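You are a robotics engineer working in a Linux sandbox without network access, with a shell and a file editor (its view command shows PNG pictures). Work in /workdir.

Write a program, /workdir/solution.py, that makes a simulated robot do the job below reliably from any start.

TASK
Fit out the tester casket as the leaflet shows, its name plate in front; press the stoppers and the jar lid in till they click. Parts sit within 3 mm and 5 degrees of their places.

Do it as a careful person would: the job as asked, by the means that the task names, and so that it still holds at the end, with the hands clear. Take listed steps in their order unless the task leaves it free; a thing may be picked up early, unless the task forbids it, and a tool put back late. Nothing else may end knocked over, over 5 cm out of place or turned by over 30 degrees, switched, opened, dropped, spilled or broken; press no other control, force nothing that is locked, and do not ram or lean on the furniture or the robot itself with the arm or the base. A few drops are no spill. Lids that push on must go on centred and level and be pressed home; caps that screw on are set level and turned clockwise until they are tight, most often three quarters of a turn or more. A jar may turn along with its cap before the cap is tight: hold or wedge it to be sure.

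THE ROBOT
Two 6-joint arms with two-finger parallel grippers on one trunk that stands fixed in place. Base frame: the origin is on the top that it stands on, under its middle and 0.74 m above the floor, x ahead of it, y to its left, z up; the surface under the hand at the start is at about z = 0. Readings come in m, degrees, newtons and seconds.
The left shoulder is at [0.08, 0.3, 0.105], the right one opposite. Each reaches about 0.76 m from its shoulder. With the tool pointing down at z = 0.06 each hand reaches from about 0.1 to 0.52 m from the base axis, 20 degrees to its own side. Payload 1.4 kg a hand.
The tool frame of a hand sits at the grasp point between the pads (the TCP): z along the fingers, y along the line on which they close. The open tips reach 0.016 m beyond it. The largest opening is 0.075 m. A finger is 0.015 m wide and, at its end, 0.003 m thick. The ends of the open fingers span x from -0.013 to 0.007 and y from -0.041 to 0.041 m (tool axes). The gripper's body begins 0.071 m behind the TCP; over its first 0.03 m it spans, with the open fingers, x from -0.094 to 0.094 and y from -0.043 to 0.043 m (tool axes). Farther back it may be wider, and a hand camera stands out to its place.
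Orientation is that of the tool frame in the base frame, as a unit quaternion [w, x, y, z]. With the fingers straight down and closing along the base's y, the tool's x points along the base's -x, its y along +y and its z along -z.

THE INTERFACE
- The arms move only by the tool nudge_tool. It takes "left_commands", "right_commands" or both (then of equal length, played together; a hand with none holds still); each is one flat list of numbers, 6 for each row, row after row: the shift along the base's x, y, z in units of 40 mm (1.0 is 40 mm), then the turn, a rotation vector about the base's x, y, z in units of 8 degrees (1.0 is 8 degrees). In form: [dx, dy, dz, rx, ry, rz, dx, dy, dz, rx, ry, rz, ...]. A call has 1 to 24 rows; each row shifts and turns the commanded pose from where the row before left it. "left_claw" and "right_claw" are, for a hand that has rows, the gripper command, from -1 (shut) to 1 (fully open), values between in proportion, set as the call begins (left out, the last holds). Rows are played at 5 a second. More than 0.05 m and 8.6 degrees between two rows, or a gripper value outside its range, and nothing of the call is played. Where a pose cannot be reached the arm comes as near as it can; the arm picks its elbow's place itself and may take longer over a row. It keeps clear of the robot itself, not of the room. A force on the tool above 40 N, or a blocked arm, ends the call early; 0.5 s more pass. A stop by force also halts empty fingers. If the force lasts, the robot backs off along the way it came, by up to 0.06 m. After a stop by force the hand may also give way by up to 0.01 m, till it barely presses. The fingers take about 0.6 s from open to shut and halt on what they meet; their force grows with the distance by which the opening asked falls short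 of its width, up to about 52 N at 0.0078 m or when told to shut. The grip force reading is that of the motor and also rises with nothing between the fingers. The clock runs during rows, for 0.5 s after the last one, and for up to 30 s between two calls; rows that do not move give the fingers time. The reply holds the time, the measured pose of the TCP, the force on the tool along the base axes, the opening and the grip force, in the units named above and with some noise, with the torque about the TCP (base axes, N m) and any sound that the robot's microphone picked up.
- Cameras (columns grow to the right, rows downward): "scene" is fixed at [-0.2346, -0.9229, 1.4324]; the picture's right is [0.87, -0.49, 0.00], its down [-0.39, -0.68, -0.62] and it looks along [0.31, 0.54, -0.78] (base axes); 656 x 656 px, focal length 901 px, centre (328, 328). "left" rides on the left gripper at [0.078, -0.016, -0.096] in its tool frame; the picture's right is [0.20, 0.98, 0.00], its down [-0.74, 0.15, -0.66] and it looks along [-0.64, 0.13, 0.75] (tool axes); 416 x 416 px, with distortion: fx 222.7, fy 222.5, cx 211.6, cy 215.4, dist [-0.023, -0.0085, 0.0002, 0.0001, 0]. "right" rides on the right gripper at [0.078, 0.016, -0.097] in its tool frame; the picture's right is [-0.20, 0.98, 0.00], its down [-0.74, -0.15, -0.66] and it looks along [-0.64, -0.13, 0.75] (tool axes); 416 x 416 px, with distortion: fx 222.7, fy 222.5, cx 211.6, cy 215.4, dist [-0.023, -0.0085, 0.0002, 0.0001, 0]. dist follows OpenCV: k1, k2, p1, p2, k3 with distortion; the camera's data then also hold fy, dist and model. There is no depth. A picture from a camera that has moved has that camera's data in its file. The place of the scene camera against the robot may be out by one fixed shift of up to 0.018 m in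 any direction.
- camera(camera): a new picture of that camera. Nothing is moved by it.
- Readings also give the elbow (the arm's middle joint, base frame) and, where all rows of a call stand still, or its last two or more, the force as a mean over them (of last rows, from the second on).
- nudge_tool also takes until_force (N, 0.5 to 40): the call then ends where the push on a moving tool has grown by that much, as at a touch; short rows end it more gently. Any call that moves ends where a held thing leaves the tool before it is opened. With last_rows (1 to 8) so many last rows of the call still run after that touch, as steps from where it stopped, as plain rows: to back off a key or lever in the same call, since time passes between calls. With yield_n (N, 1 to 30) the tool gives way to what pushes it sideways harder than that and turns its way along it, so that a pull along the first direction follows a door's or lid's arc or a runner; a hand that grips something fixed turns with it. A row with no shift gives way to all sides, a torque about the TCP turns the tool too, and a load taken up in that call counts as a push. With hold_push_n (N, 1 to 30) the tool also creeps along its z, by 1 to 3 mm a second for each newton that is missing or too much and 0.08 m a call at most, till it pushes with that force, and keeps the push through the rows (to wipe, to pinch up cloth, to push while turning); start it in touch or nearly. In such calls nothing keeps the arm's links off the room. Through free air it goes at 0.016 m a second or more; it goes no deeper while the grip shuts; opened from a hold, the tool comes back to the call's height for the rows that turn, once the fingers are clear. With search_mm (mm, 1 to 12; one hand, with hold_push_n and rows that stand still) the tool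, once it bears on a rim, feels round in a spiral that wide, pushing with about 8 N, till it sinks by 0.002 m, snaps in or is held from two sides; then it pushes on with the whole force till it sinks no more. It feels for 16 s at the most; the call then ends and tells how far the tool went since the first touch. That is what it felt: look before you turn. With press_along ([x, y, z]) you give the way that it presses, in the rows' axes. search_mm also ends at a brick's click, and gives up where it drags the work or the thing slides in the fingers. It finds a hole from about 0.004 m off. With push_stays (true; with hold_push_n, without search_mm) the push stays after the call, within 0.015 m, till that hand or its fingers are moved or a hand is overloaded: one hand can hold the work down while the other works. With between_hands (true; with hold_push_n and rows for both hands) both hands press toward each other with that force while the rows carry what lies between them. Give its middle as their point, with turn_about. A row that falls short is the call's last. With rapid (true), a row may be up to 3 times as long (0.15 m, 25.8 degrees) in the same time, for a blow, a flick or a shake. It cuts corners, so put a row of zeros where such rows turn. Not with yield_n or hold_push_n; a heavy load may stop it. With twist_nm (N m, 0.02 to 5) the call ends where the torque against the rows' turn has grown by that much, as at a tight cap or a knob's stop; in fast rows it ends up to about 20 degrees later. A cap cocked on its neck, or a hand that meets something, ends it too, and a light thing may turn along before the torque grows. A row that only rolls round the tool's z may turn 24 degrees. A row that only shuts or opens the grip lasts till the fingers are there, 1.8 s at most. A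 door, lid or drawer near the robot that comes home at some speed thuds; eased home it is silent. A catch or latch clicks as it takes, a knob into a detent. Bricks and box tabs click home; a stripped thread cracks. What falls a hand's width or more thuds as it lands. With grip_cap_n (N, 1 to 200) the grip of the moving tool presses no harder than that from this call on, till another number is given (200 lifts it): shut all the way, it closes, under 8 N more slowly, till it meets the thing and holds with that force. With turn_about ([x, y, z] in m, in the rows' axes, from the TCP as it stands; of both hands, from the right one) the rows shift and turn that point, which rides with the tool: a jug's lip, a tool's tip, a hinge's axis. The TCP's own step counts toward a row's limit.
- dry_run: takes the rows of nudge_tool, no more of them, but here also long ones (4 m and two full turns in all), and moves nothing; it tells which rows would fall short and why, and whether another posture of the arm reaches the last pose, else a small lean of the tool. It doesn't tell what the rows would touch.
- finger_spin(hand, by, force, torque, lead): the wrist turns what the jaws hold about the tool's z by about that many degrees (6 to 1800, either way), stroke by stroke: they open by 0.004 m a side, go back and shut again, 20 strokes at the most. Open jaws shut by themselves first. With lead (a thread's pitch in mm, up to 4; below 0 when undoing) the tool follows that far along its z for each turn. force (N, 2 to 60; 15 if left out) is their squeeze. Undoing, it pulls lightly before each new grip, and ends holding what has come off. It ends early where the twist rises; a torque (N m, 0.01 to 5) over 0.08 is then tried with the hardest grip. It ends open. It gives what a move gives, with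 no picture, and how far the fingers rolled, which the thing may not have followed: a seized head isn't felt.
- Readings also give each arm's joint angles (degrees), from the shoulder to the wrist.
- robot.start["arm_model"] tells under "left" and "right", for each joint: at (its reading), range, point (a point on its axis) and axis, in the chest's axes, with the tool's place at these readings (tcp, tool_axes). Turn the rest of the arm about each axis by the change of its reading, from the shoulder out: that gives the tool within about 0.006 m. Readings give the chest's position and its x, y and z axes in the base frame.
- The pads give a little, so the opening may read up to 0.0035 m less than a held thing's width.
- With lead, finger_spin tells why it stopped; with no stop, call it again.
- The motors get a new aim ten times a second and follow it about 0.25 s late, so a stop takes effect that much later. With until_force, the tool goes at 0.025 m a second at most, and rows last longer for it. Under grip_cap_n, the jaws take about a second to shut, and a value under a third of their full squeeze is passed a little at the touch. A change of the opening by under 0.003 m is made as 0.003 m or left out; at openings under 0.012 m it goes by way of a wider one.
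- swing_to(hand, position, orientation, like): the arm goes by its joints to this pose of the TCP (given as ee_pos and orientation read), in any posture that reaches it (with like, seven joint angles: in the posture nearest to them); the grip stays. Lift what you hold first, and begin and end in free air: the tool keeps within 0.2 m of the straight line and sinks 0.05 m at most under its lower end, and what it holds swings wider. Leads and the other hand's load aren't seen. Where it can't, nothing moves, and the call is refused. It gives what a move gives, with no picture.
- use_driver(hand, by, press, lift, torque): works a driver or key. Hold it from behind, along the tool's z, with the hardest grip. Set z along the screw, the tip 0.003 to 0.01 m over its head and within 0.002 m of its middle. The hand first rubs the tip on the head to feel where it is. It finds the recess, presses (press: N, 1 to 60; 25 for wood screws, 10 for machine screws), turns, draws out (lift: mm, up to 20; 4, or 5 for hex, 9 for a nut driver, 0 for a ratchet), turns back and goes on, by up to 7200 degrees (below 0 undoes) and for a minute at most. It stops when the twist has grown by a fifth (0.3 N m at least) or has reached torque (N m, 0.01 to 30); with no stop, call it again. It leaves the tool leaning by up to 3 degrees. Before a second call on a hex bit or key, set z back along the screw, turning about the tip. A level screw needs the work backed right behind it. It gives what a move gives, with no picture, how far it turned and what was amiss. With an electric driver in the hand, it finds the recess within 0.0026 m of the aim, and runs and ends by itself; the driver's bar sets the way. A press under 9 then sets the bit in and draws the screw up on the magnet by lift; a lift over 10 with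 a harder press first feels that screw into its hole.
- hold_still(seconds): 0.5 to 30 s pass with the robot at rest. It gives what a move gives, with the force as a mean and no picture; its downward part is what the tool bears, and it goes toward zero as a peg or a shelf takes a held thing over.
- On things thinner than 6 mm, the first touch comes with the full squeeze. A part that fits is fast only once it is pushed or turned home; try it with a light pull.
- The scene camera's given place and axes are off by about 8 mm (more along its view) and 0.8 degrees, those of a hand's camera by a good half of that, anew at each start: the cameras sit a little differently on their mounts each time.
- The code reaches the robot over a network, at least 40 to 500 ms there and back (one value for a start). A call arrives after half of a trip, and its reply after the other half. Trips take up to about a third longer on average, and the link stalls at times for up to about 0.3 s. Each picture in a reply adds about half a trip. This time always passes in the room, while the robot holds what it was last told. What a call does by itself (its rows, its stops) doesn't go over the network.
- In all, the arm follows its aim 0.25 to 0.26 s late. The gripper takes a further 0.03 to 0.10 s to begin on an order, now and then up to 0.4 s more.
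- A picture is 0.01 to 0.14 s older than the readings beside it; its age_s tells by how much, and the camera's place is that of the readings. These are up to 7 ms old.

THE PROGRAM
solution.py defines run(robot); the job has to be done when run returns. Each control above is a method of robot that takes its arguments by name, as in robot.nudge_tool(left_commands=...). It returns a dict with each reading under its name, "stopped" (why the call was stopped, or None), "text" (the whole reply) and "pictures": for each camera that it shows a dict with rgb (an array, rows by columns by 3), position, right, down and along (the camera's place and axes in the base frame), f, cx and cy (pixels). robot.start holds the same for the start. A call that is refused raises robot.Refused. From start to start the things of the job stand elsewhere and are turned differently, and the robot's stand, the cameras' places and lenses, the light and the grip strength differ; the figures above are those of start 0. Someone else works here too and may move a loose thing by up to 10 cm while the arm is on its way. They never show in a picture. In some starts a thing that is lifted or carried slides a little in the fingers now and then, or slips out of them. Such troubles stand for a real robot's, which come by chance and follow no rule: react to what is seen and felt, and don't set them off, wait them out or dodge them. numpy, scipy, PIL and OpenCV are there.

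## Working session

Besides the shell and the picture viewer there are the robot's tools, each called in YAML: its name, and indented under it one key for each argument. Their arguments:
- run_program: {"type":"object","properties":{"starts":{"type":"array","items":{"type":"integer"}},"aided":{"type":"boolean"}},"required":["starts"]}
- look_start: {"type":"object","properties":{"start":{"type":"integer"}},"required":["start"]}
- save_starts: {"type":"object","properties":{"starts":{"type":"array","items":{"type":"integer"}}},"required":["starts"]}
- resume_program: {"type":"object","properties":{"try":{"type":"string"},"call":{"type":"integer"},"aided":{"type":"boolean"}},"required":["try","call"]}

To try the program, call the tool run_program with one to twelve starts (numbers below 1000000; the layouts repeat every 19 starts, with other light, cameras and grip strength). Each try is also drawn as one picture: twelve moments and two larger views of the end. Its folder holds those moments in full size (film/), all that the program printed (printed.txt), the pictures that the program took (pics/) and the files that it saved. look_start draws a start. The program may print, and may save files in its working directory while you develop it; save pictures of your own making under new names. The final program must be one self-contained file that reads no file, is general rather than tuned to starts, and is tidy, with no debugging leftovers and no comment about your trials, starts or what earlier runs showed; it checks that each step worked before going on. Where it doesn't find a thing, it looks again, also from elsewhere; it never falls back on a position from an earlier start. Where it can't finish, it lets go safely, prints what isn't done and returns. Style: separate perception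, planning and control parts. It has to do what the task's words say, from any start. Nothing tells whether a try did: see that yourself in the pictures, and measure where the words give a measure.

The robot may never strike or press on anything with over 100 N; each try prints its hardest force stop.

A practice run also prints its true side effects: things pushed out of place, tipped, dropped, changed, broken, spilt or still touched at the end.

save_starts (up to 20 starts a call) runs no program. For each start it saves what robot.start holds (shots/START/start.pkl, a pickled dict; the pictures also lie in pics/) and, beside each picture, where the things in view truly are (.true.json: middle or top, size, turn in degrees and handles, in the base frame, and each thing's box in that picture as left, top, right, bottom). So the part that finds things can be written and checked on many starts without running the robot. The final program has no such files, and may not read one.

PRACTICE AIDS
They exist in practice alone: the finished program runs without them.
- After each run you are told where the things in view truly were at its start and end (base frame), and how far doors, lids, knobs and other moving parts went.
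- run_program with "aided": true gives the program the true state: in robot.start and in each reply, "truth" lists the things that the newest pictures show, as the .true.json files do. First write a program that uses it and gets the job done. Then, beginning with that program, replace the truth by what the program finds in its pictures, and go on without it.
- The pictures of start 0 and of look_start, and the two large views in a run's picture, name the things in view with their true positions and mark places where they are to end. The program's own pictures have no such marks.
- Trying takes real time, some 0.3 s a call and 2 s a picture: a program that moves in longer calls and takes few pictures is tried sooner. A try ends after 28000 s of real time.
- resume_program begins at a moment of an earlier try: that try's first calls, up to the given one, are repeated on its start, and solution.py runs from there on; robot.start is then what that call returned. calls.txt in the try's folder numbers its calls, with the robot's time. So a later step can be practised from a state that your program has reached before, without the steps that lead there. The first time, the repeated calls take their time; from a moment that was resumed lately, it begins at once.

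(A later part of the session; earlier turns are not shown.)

View /workdir/v/m0.png

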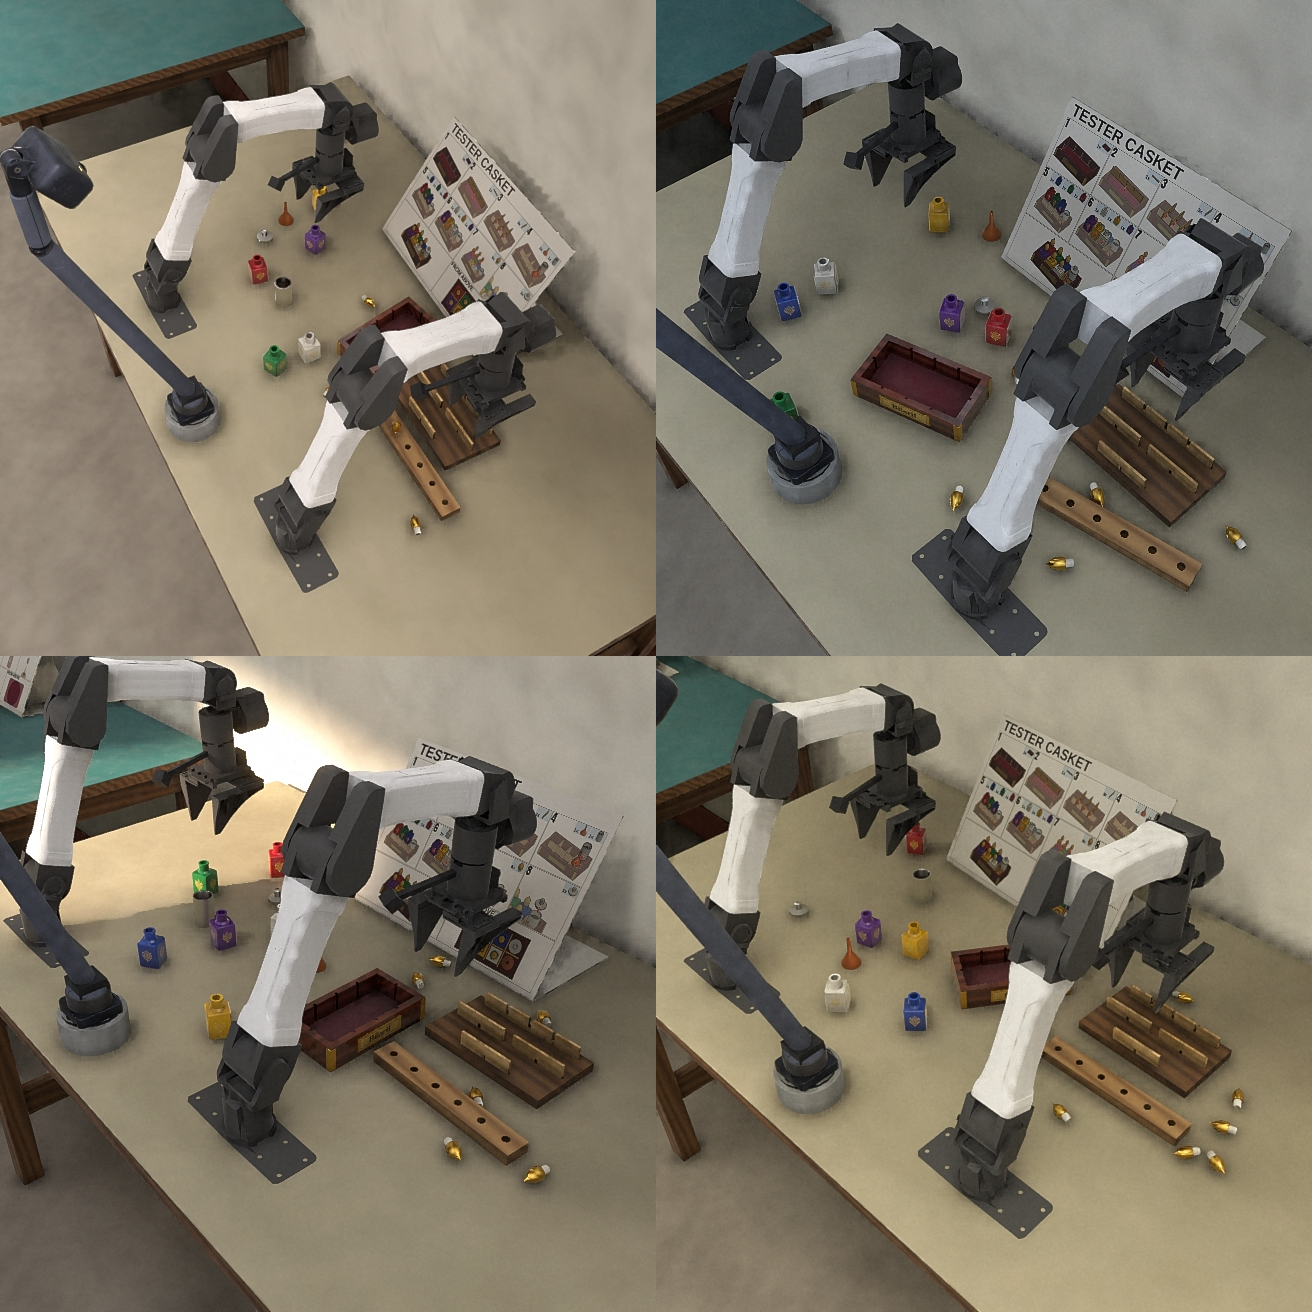

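View /workdir/v/m1.png

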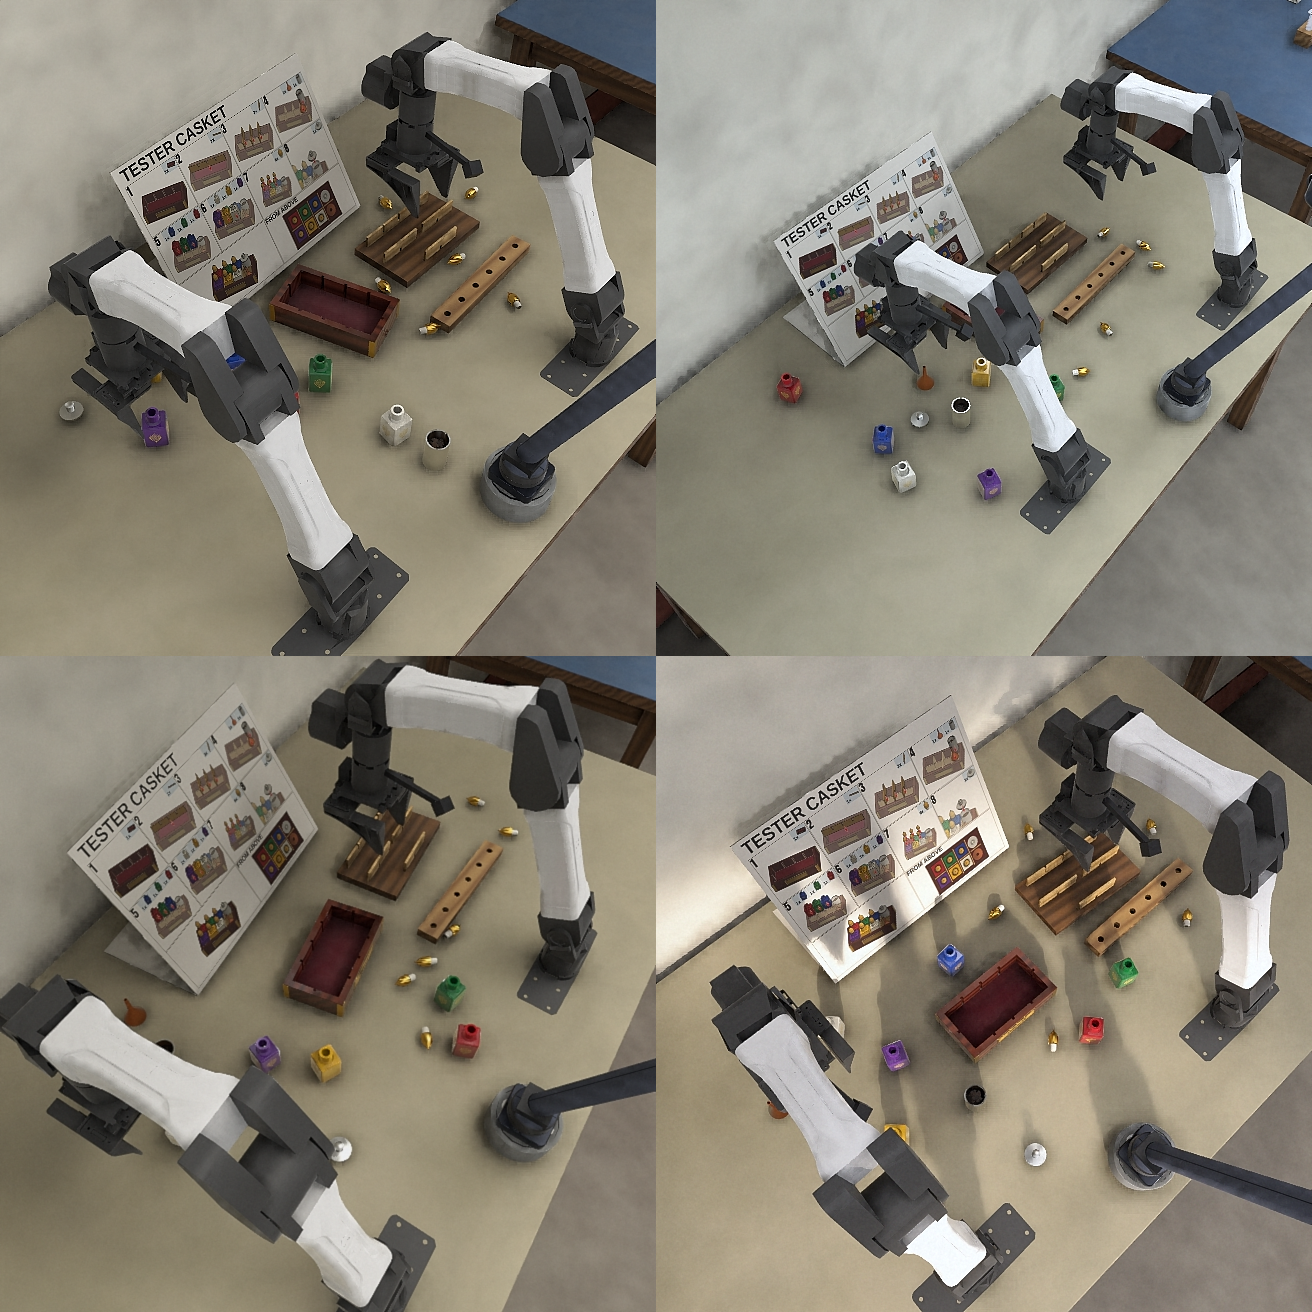

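View /workdir/v/m2.png

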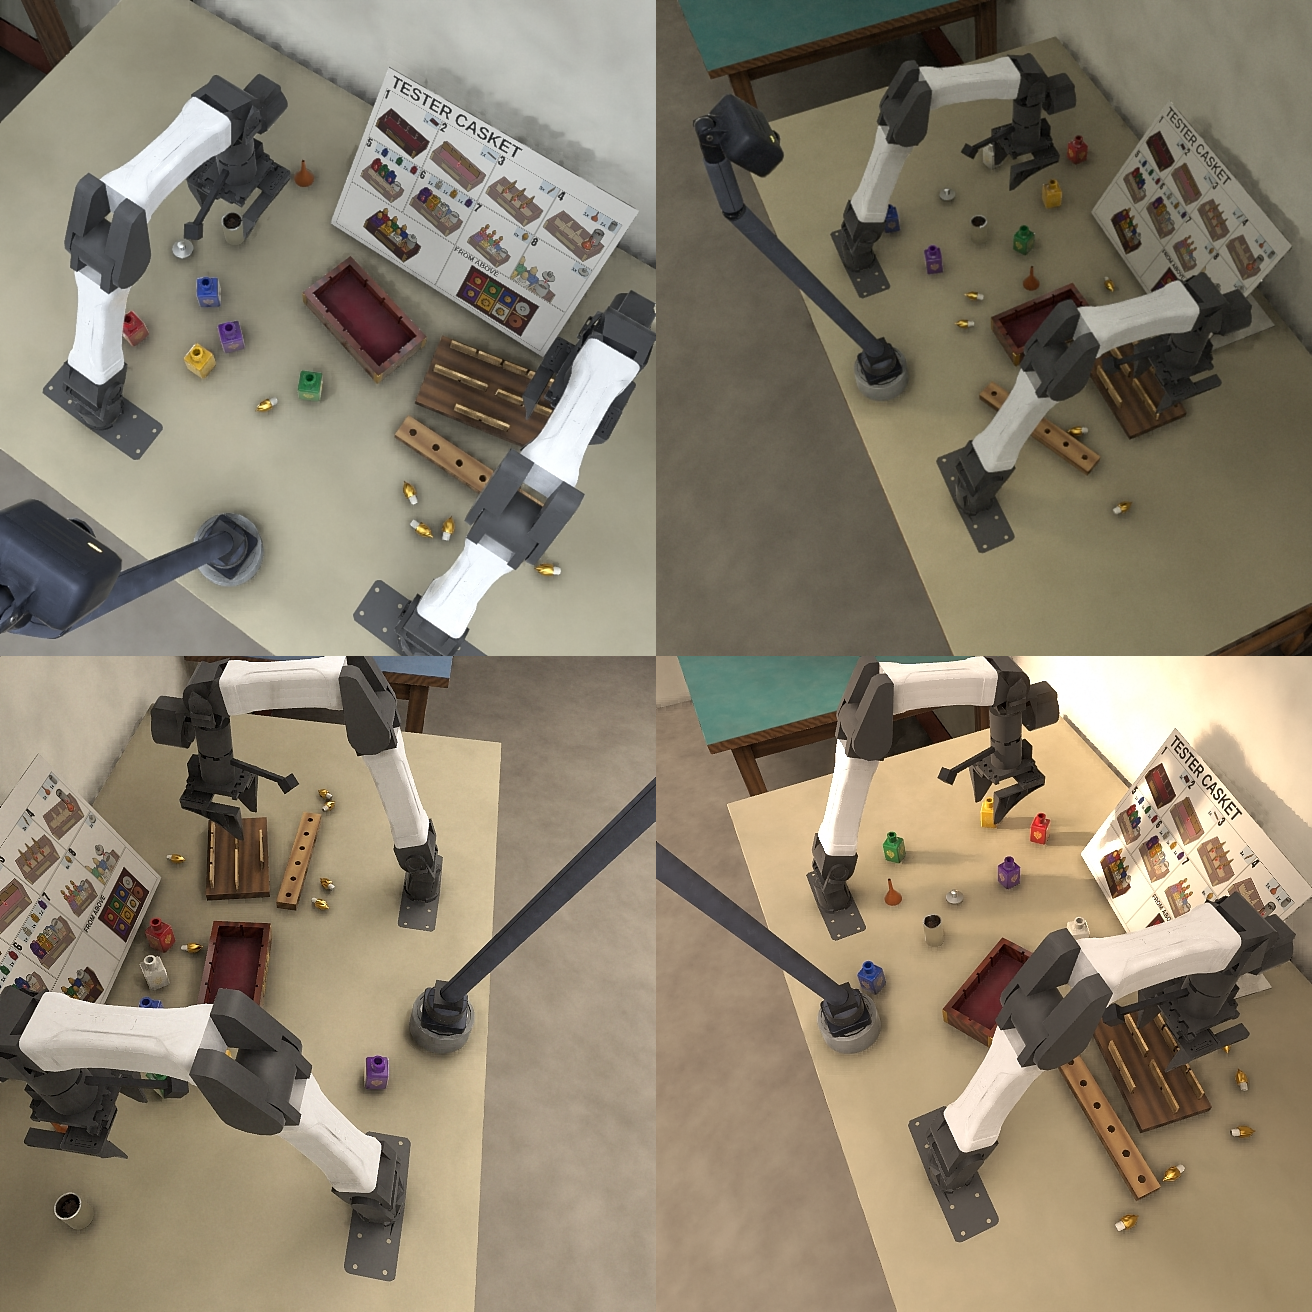

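View /workdir/v/m3.png

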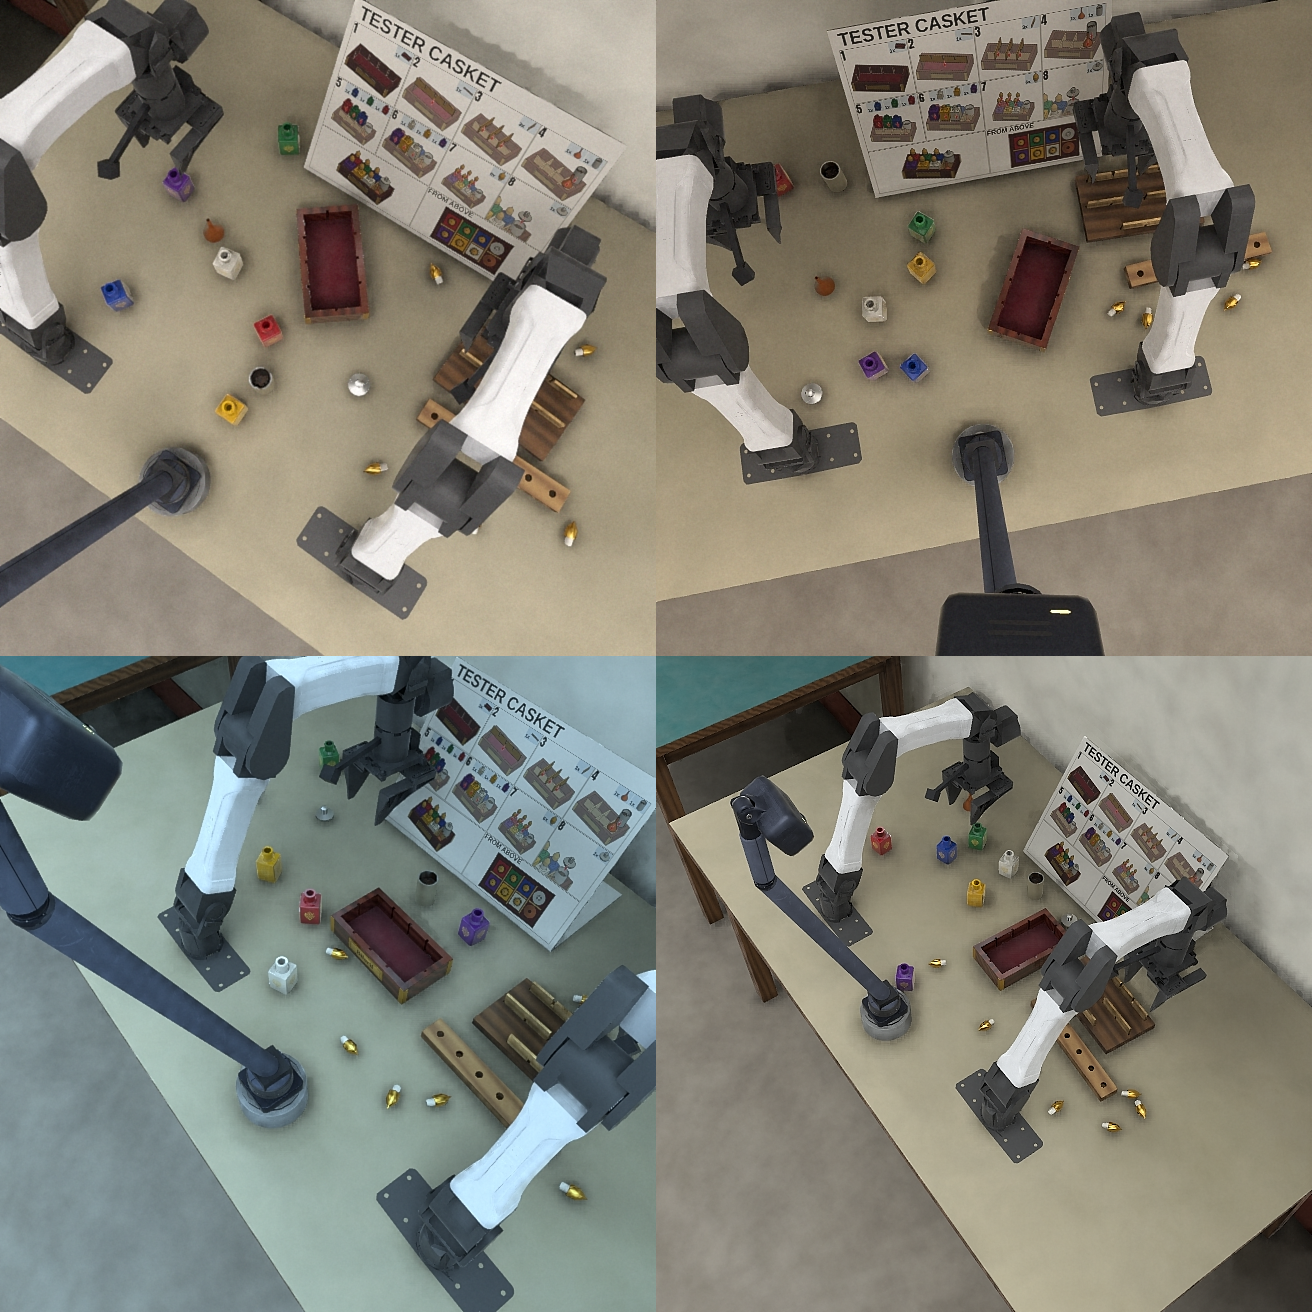

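View /workdir/v/m4.png

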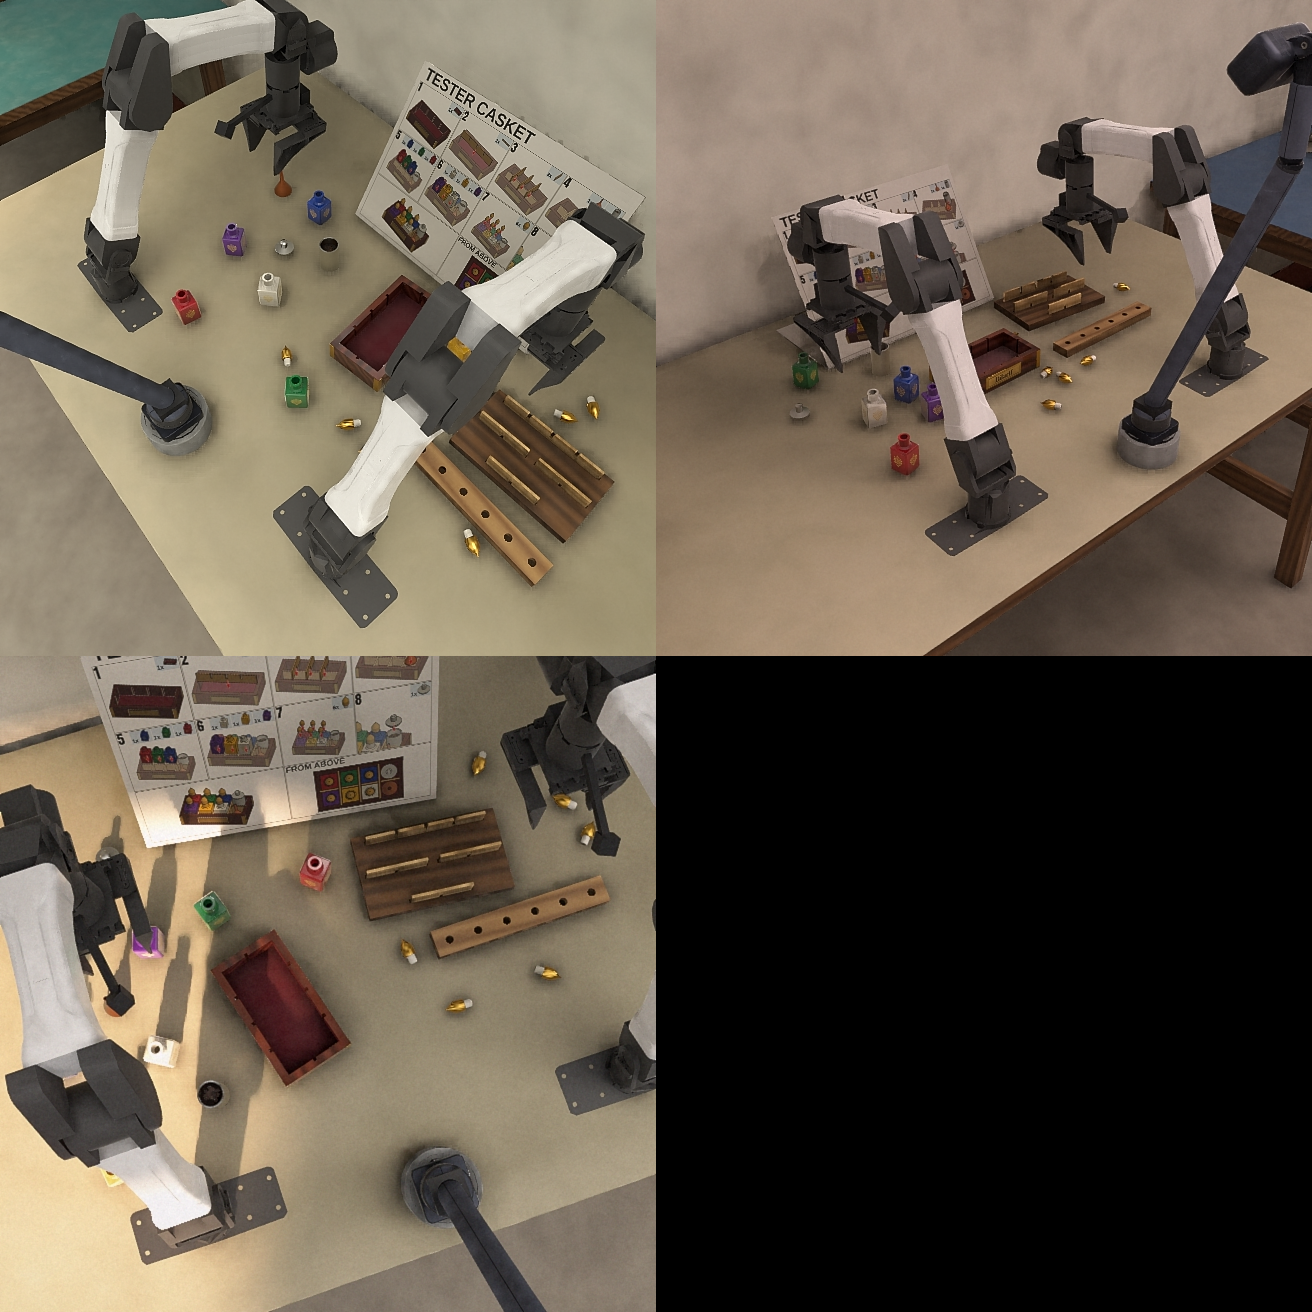

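```bash
cd /workdir; cat > solution.py <<'EOF'
import numpy as np, os, sys, json, time, pickle
from scipy.spatial.transform import Rotation as Rot
from PIL import Image

def q2R(q): return Rot.from_quat([q[1],q[2],q[3],q[0]]).as_matrix()
def R2q(R):
    x,y,z,w=Rot.from_matrix(R).as_quat(); return [float(w),float(x),float(y),float(z)]
DOWN=np.diag([-1.,1,-1])
def Rz(a): return Rot.from_euler('z',a,degrees=True).as_matrix()
def Ry(a): return Rot.from_euler('y',a,degrees=True).as_matrix()

def run(robot):
    print(os.getcwd(), sys.version, os.cpu_count(), os.listdir('.'), os.path.exists('/workdir/shots'))
    print([a for a in dir(robot) if not a.startswith('_')])
    print(json.dumps(robot.start.get('truth')))
    st=robot.start
    cmd={h:[np.array(st[h+'_ee_pos']),q2R(st[h+'_orientation'])] for h in ('left','right')}
    def go(h,p,R,**kw):
        p=np.array(p,float)
        dp=p-cmd[h][0]; rv=Rot.from_matrix(R@cmd[h][1].T).as_rotvec(degrees=True)
        n=int(max(1,np.ceil(np.linalg.norm(dp)/0.04),np.ceil(np.linalg.norm(rv)/8)))
        row=list(dp/n/0.04)+list(rv/n/8)
        t=time.time()
        r=robot.nudge_tool(**{h+'_commands':[float(x) for x in row]*n+[0.]*12},**kw)
        cmd[h]=[p,R]
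        print('GO',h,p,time.time()-t,r['stopped'],list(r['pictures']), r[h+'_ee_pos'], np.round(Rot.from_matrix(q2R(r[h+'_orientation'])@R.T).as_rotvec(degrees=True),2),r[h+'_joint angles'],r[h+'_ft_force'])
        return r
    r=go('right',[0.3,-0.3,0.25],DOWN)
    print(r['text']); print(r.keys())
    for p,pitch in [([0.4,0.1,0.25],-20),([0.5,0.1,0.22],-20),([0.52,0.15,0.2],-25),([0.52,0.05,0.2],-25),([0.52,-0.05,0.2],-25),([0.5,-0.05,0.12],-25),([0.5,0.1,0.12],-25)]:
        r=go('left',p,Ry(pitch)@DOWN)
        t=time.time()
        c=robot.camera(camera='left')
        print(time.time()-t, c['text'], c.keys())
    t=time.time()
    c=robot.camera(camera='scene');print(time.time()-t)
    print(json.dumps(c.get('truth')))
    r=robot.dry_run(left_commands=[5,0,0,0,0,0,5,0,0,0,0,0]);print(r)
EOF
```

```text
(no output)
```

run_program:
  starts: [14]
  aided: true

```text
start 14: the program ran to its end; ended at 11 s after 17 calls; force stops 0; side effects: none; picture: runs/003_start14/film.png
truly, at the start (base frame, m): tester casket middle [0.3, 0.1, 0.021], turned -90.0 degrees; long divider middle [0.426, -0.184, 0.022], turned -88.0 degrees; short divider middle [0.376, -0.134, 0.022], turned -88.0 degrees; short divider middle [0.38, -0.238, 0.022], turned -88.0 degrees; short divider middle [0.33, -0.187, 0.022], turned -88.0 degrees; red decanter middle [0.239, 0.237, 0.032], turned -42.0 degrees; green decanter middle [0.493, 0.524, 0.032], turned -112.0 degrees; purple decanter middle [0.431, 0.04, 0.032], turned -93.0 degrees; yellow decanter middle [0.236, 0.359, 0.032], turned -147.0 degrees; white decanter middle [0.123, 0.151, 0.032], turned 113.0 degrees; oudh jar middle [0.421, 0.149, 0.028], turned -142.0 degrees; decanter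 stopper middle [0.183, -0.151, 0.009], turned 160.0 degrees; decanter stopper middle [0.136, -0.004, 0.009], turned 92.0 degrees; decanter stopper middle [0.223, 0.144, 0.009], turned 121.0 degrees; decanter stopper middle [0.24, -0.355, 0.009], turned 113.0 degrees; decanter stopper middle [0.48, -0.163, 0.009], turned 123.0 degrees
truly, at the end (base frame, m): tester casket middle [0.3, 0.1, 0.021], turned -90.0 degrees; long divider middle [0.426, -0.184, 0.022], turned -88.0 degrees; short divider middle [0.376, -0.134, 0.022], turned -88.0 degrees; short divider middle [0.38, -0.238, 0.022], turned -88.0 degrees; short divider middle [0.33, -0.187, 0.022], turned -88.0 degrees; red decanter middle [0.239, 0.237, 0.032], turned -42.0 degrees; green decanter middle [0.493, 0.524, 0.032], turned -112.0 degrees; blue decanter middle [0.318, 0.549, 0.032], turned 119.0 degrees; purple decanter middle [0.431, 0.04, 0.032], turned -93.0 degrees; yellow decanter middle [0.236, 0.359, 0.032], turned -147.0 degrees; white decanter middle [0.123, 0.151, 0.032], turned 113.0 degrees; oudh jar middle [0.421, 0.149, 0.028], turned -142.0 degrees; decanter stopper middle [0.183, -0.151, 0.009], turned 160.0 degrees; decanter stopper middle [0.136, -0.004, 0.009], turned 92.0 degrees; decanter stopper middle [0.223, 0.144, 0.009], turned 121.0 degrees; decanter stopper middle [0.24, -0.355, 0.009], turned 113.0 degrees
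w 1, 2 (row 1: the arm can't take that pose from this posture; short by 0.058 m and 0.0 degrees; no clear posture reaches the last pose from here)", 'truth': [{'name': 'tester casket', 'centre': [0.3, 0.1, 0.021], 'size': [0.186, 0.102, 0.041], 'yaw': -90.0, 'tilt': 0, 'foot_top_z': [0.0, 0.041]}, {'name': 'long divider', 'centre': [0.426, -0.184, 0.022], 'size': [0.171, 0.004, 0.03], 'yaw': -88.0, 'tilt': 0, 'foot_top_z': [0.007, 0.037]}, {'name': 'short divider', 'centre': [0.376, -0.134, 0.022], 'size': [0.087, 0.004, 0.03], 'yaw': -88.0, 'tilt': 0, 'foot_top_z': [0.007, 0.037]}, {'name': 'short divider', 'centre': [0.38, -0.238, 0.022], 'size': [0.087, 0.004, 0.03], 'yaw': -88.0, 'tilt': 0, 'foot_top_z': [0.007, 0.037]}, {'name': 'short divider', 'centre': [0.33, -0.187, 0.022], 'size': [0.087, 0.004, 0.03], 'yaw': -88.0, 'tilt': 0, 'foot_top_z': [0.007, 0.037]}, {'name': 'red decanter', 'centre': [0.239, 0.237, 0.032], 'size': [0.035, 0.035, 0.063], 'yaw': -42.0, 'tilt': 0, 'foot_top_z': [0.0, 0.063]}, {'name': 'green decanter', 'centre': [0.493, 0.524, 0.032], 'size': [0.035, 0.035, 0.063], 'yaw': -112.0, 'tilt': 0, 'foot_top_z': [0.0, 0.063]}, {'name': 'blue decanter', 'centre': [0.318, 0.549, 0.032], 'size': [0.035, 0.035, 0.063], 'yaw': 119.0, 'tilt': 0, 'foot_top_z': [0.0, 0.063]}, {'name': 'purple decanter', 'centre': [0.431, 0.04, 0.032], 'size': [0.035, 0.035, 0.063], 'yaw': -93.0, 'tilt': 0, 'foot_top_z': [0.0, 0.063]}, {'name': 'yellow decanter', 'centre': [0.236, 0.359, 0.032], 'size': [0.035, 0.035, 0.063], 'yaw': -147.0, 'tilt': 0, 'foot_top_z': [0.0, 0.063]}, {'name': 'white decanter', 'centre': [0.123, 0.151, 0.032], 'size': [0.035, 0.035, 0.063], 'yaw': 113.0, 'tilt': 0, 'foot_top_z': [0.0, 0.063]}, {'name': 'oudh jar', 'centre': [0.421, 0.149, 0.028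], 'size': [0.035, 0.035, 0.056], 'yaw': -142.0, 'tilt': 0, 'foot_top_z': [0.0, 0.056]}, {'name': 'decanter stopper', 'centre': [0.183, -0.151, 0.009], 'size': [0.018, 0.018, 0.034], 'yaw': 160.0, 'tilt': 90, 'foot_top_z': [0.0, 0.018]}, {'name': 'decanter stopper', 'centre': [0.136, -0.004, 0.009], 'size': [0.018, 0.018, 0.034], 'yaw': 92.0, 'tilt': 90, 'foot_top_z': [0.0, 0.018]}, {'name': 'decanter stopper', 'centre': [0.223, 0.144, 0.009], 'size': [0.018, 0.018, 0.034], 'yaw': 121.0, 'tilt': 90, 'foot_top_z': [0.0, 0.018]}, {'name': 'decanter stopper', 'centre': [0.24, -0.355, 0.009], 'size': [0.018, 0.018, 0.034], 'yaw': 113.0, 'tilt': 90, 'foot_top_z': [0.0, 0.018]}], 'pictures': {}}
```

```bash
cd /workdir; ls -R runs/003_start14 | head -60; cut -c1-600 runs/003_start14/printed.txt | head -70; cat runs/003_start14/calls.txt | cut -c1-200 | head -5
```

```text
runs/003_start14:
calls.txt
film
film.png
pics
printed.txt
solution.py

runs/003_start14/film:
00_0s.png
01_0s.png
02_5s.png
03_5s.png
04_5s.png
05_11s.png
06_11s.png
07_11s.png
08_11s.png
09_11s.png
10_11s.png
11_11s.png

runs/003_start14/pics:
000_left.json
000_left.png
000_right.json
000_right.png
000_scene.json
000_scene.png
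003_left.json
003_left.png
005_left.json
005_left.png
007_left.json
007_left.png
010_left.json
010_left.png
012_left.json
012_left.png
014_left.json
014_left.png
017_left.json
017_left.png
018_scene.json
018_scene.png
/workdir/runs/003_start14 3.13.15 (main, Aug  5 2026, 12:25:43) [GCC 15.3.0] 2 ['.link', 'solution.py', 'printed.txt', 'pics'] True
['Refused', 'start']
[{"name": "tester casket", "centre": [0.3, 0.1, 0.021], "size": [0.186, 0.102, 0.041], "yaw": -90.0, "tilt": 0, "foot_top_z": [0.0, 0.041]}, {"name": "long divider", "centre": [0.426, -0.184, 0.022], "size": [0.171, 0.004, 0.03], "yaw": -88.0, "tilt": 0, "foot_top_z": [0.007, 0.037]}, {"name": "short divider", "centre": [0.376, -0.134, 0.022], "size": [0.087, 0.004, 0.03], "yaw": -88.0, "tilt": 0, "foot_top_z": [0.007, 0.037]}, {"name": "short divider", "centre": [0.38, -0.238, 0.022], "size": [0.087, 0.004, 0.03], "yaw": -88.0, "tilt": 0, "foot_top_z": [0.007, 0.037]}, {"name": "short divider
GO right [ 0.3  -0.3   0.25] 0.5533068180084229 None [] [0.3685, -0.296, 0.16] [ 0.23  0.8  -0.23] [0.5, 19.4, 0.0, 73.9, 87.5, 89.7, 0.7] [3.3, -0.9, 2.1]
time_s: 1.0
left_ee_pos: [0.3974, 0.2951, 0.125]
left_orientation: [-0.003, 0.0, 1.0, -0.003]
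left_ft_force: [-0.4, 0.3, 0.5]
left_wrist_torque: [0.0, -0.02, 0.03]
left_grip_width: 0.075
left_grasp_force: 0.1
left_joint angles: [0.5, 24.9, 0.0, 74.2, 81.2, 89.6, 0.5]
left_elbow: [0.1911, 0.2991, 0.3442]
right_ee_pos: [0.3685, -0.296, 0.16]
right_orientation: [-0.007, 0.002, 1.0, 0.002]
right_ft_force: [3.3, -0.9, 2.1]
right_wrist_torque: [0.03, -0.05, 0.03]
right_grip_width: 0.075
right_grasp_force: 0.1
right_joint angles: [0.5, 19.4, 0.0, 73.9, 87.5, 89.7, 0.7]
right_elbow: [0.168, -0.2992, 0.3539]
right hand out of reach, approached as far as the arm can: row 2 (row 2: joint 4 at its end (1 is at the shoulder); short by 0.03 m and 0.0 degrees)
right joints allow a turn about the tool's z of: [120.0, -120.0]
chest position: [0.0, 0.0001, 0.105]
chest axes: [[1.0, 0.0, 0.0], [0.0, 1.0, 0.0], [0.0, 0.0, 1.0]]
dict_keys(['stopped', 'text', 'time_s', 'left_ee_pos', 'left_orientation', 'left_ft_force', 'left_wrist_torque', 'left_grip_width', 'left_grasp_force', 'left_joint angles', 'left_elbow', 'right_ee_pos', 'right_orientation', 'right_ft_force', 'right_wrist_torque', 'right_grip_width', 'right_grasp_force', 'right_joint angles', 'right_elbow', 'right hand out of reach, approached as far as the arm can', "right joints allow a turn about the tool's z of", 'chest position', 'chest axes', 'truth', 'pictures'])
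GO left [0.4  0.1  0.25] 0.7698328495025635 None [] [0.3983, 0.1651, 0.209] [-0.62  6.22 -0.46] [21.3, 22.2, 0.0, 57.3, 87.3, 94.2, 20.3] [-6.4, 2.4, -4.7]
0.37317919731140137 taken dict_keys(['stopped', 'text', 'taken', 'truth', 'pictures'])
GO left [0.5  0.1  0.22] 0.5857632160186768 None [] [0.4286, 0.1607, 0.197] [-0.68  5.86 -0.12] [20.3, 29.3, 0.0, 49.8, 87.5, 94.2, 19.8] [-7.1, 1.6, -5.1]
0.3454432487487793 taken dict_keys(['stopped', 'text', 'taken', 'truth', 'pictures'])
GO left [0.52 0.15 0.2 ] 0.9609582424163818 None [] [0.4528, 0.2137, 0.1715] [0.04 6.36 0.36] [12.7, 23.4, 0.0, 65.2, 73.2, 94.1, 12.3] [6.8, -1.5, 3.9]
0.4334878921508789 taken dict_keys(['stopped', 'text', 'taken', 'truth', 'pictures'])
GO left [0.52 0.05 0.2 ] 1.2252864837646484 None [] [0.451, 0.1162, 0.1782] [-0.87  5.55 -0.31] [25.7, 32.2, 0.0, 50.3, 79.5, 97.4, 24.4] [-5.3, 3.5, -4.5]
0.38686227798461914 taken dict_keys(['stopped', 'text', 'taken', 'truth', 'pictures'])
GO left [ 0.52 -0.05  0.2 ] 0.650432825088501 None [] [0.4544, 0.0639, 0.1778] [-1.34  4.83 -0.3 ] [31.5, 42.6, 0.0, 32.8, 86.5, 99.2, 30.0] [-1.3, 0.8, -1.6]
0.40771937370300293 taken dict_keys(['stopped', 'text', 'taken', 'truth', 'pictures'])
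GO left [ 0.5  -0.05  0.12] 0.9577832221984863 None [] [0.433, 0.066, 0.094] [-0.2   6.81 -0.16] [32.8, 31.9, 0.0, 70.1, 62.4, 99.6, 31.3] [6.3, -3.8, 1.2]
0.4489448070526123 taken dict_keys(['stopped', 'text', 'taken', 'truth', 'pictures'])
GO left [0.5  0.1  0.12] 1.1639504432678223 None [] [0.4325, 0.2168, 0.093] [0.15 6.58 0.39] [13.1, 17.0, 0.0, 91.8, 53.2, 94.3, 12.7] [4.8, -1.7, 1.9]
0.6731243133544922 taken dict_keys(['stopped', 'text', 'taken', 'truth', 'pictures'])
0.5938982963562012
[{"name": "tester casket", "centre": [0.3, 0.1, 0.021], "size": [0.186, 0.102, 0.041], "yaw": -90.0, "tilt": 0, "foot_top_z": [0.0, 0.041]}, {"name": "long divider", "centre": [0.426, -0.184, 0.022], "size": [0.171, 0.004, 0.03], "yaw": -88.0, "tilt": 0, "foot_top_z": [0.007, 0.037]}, {"name": "short divider", "centre": [0.376, -0.134, 0.022], "size": [0.087, 0.004, 0.03], "yaw": -88.0, "tilt": 0, "foot_top_z": [0.007, 0.037]}, {"name": "short divider", "centre": [0.38, -0.238, 0.022], "size": [0.087, 0.004, 0.03], "yaw": -88.0, "tilt": 0, "foot_top_z": [0.007, 0.037]}, {"name": "short divider
{'stopped': None, 'text': "left hand would fall short: row 1, 2 (row 1: the arm can't take that pose from this posture; short by 0.058 m and 0.0 degrees; no clear posture reaches the last pose from here)", 'left hand would fall short': "row 1, 2 (row 1: the arm can't take that pose from this posture; short by 0.058 m and 0.0 degrees; no clear posture reaches the last pose from here)", 'truth': [{'name': 'tester casket', 'centre': [0.3, 0.1, 0.021], 'size': [0.186, 0.102, 0.041], 'yaw': -90.0, 'tilt': 0, 'foot_top_z': [0.0, 0.041]}, {'name': 'long divider', 'centre': [0.426, -0.184, 0.022], 'si
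1 1.0 s nudge_tool
2 2.5 s nudge_tool
3 2.6 s camera
4 3.6 s nudge_tool
5 3.6 s camera
```

View /workdir/runs/003_start14/film.png

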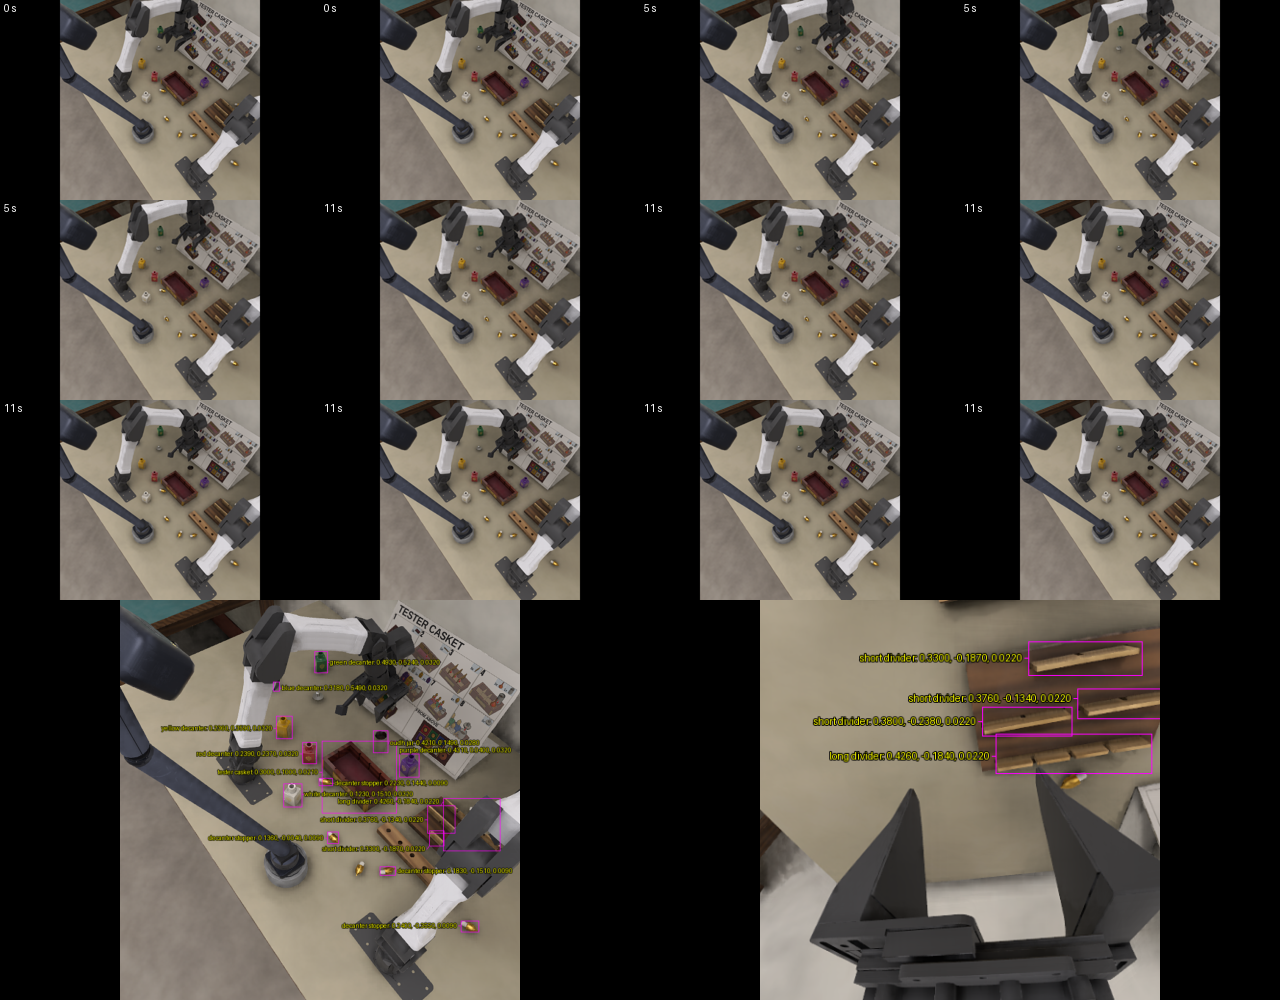

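```bash
cd /workdir; cat > mont.py <<'EOF'
import sys
from PIL import Image, ImageDraw
def mont(files,out,cols=3,scale=1.0,rot=0):
    ims=[Image.open(f).convert('RGB') if isinstance(f,str) else Image.fromarray(f) for f in files]
    ims=[i.rotate(rot).resize((int(i.width*scale),int(i.height*scale)),Image.BICUBIC) for i in ims]
    w=max(i.width for i in ims);h=max(i.height for i in ims)
    rows=(len(ims)+cols-1)//cols
    W=Image.new('RGB',(w*cols,h*rows))
    for k,i in enumerate(ims):
        if isinstance(files[k],str): ImageDraw.Draw(i).text((3,3),files[k].split('/')[-1],fill=(255,255,0))
        W.paste(i,((k%cols)*w,(k//cols)*h))
    W.save(out)
if __name__=='__main__':
    mont(sys.argv[5:],sys.argv[1],int(sys.argv[2]),float(sys.argv[3]),int(sys.argv[4]))
EOF
python3 mont.py v/a.png 3 1.0 180 runs/003_start14/pics/0{05,07,10,12,14,17}_left.png
```

```text
(no output)
```

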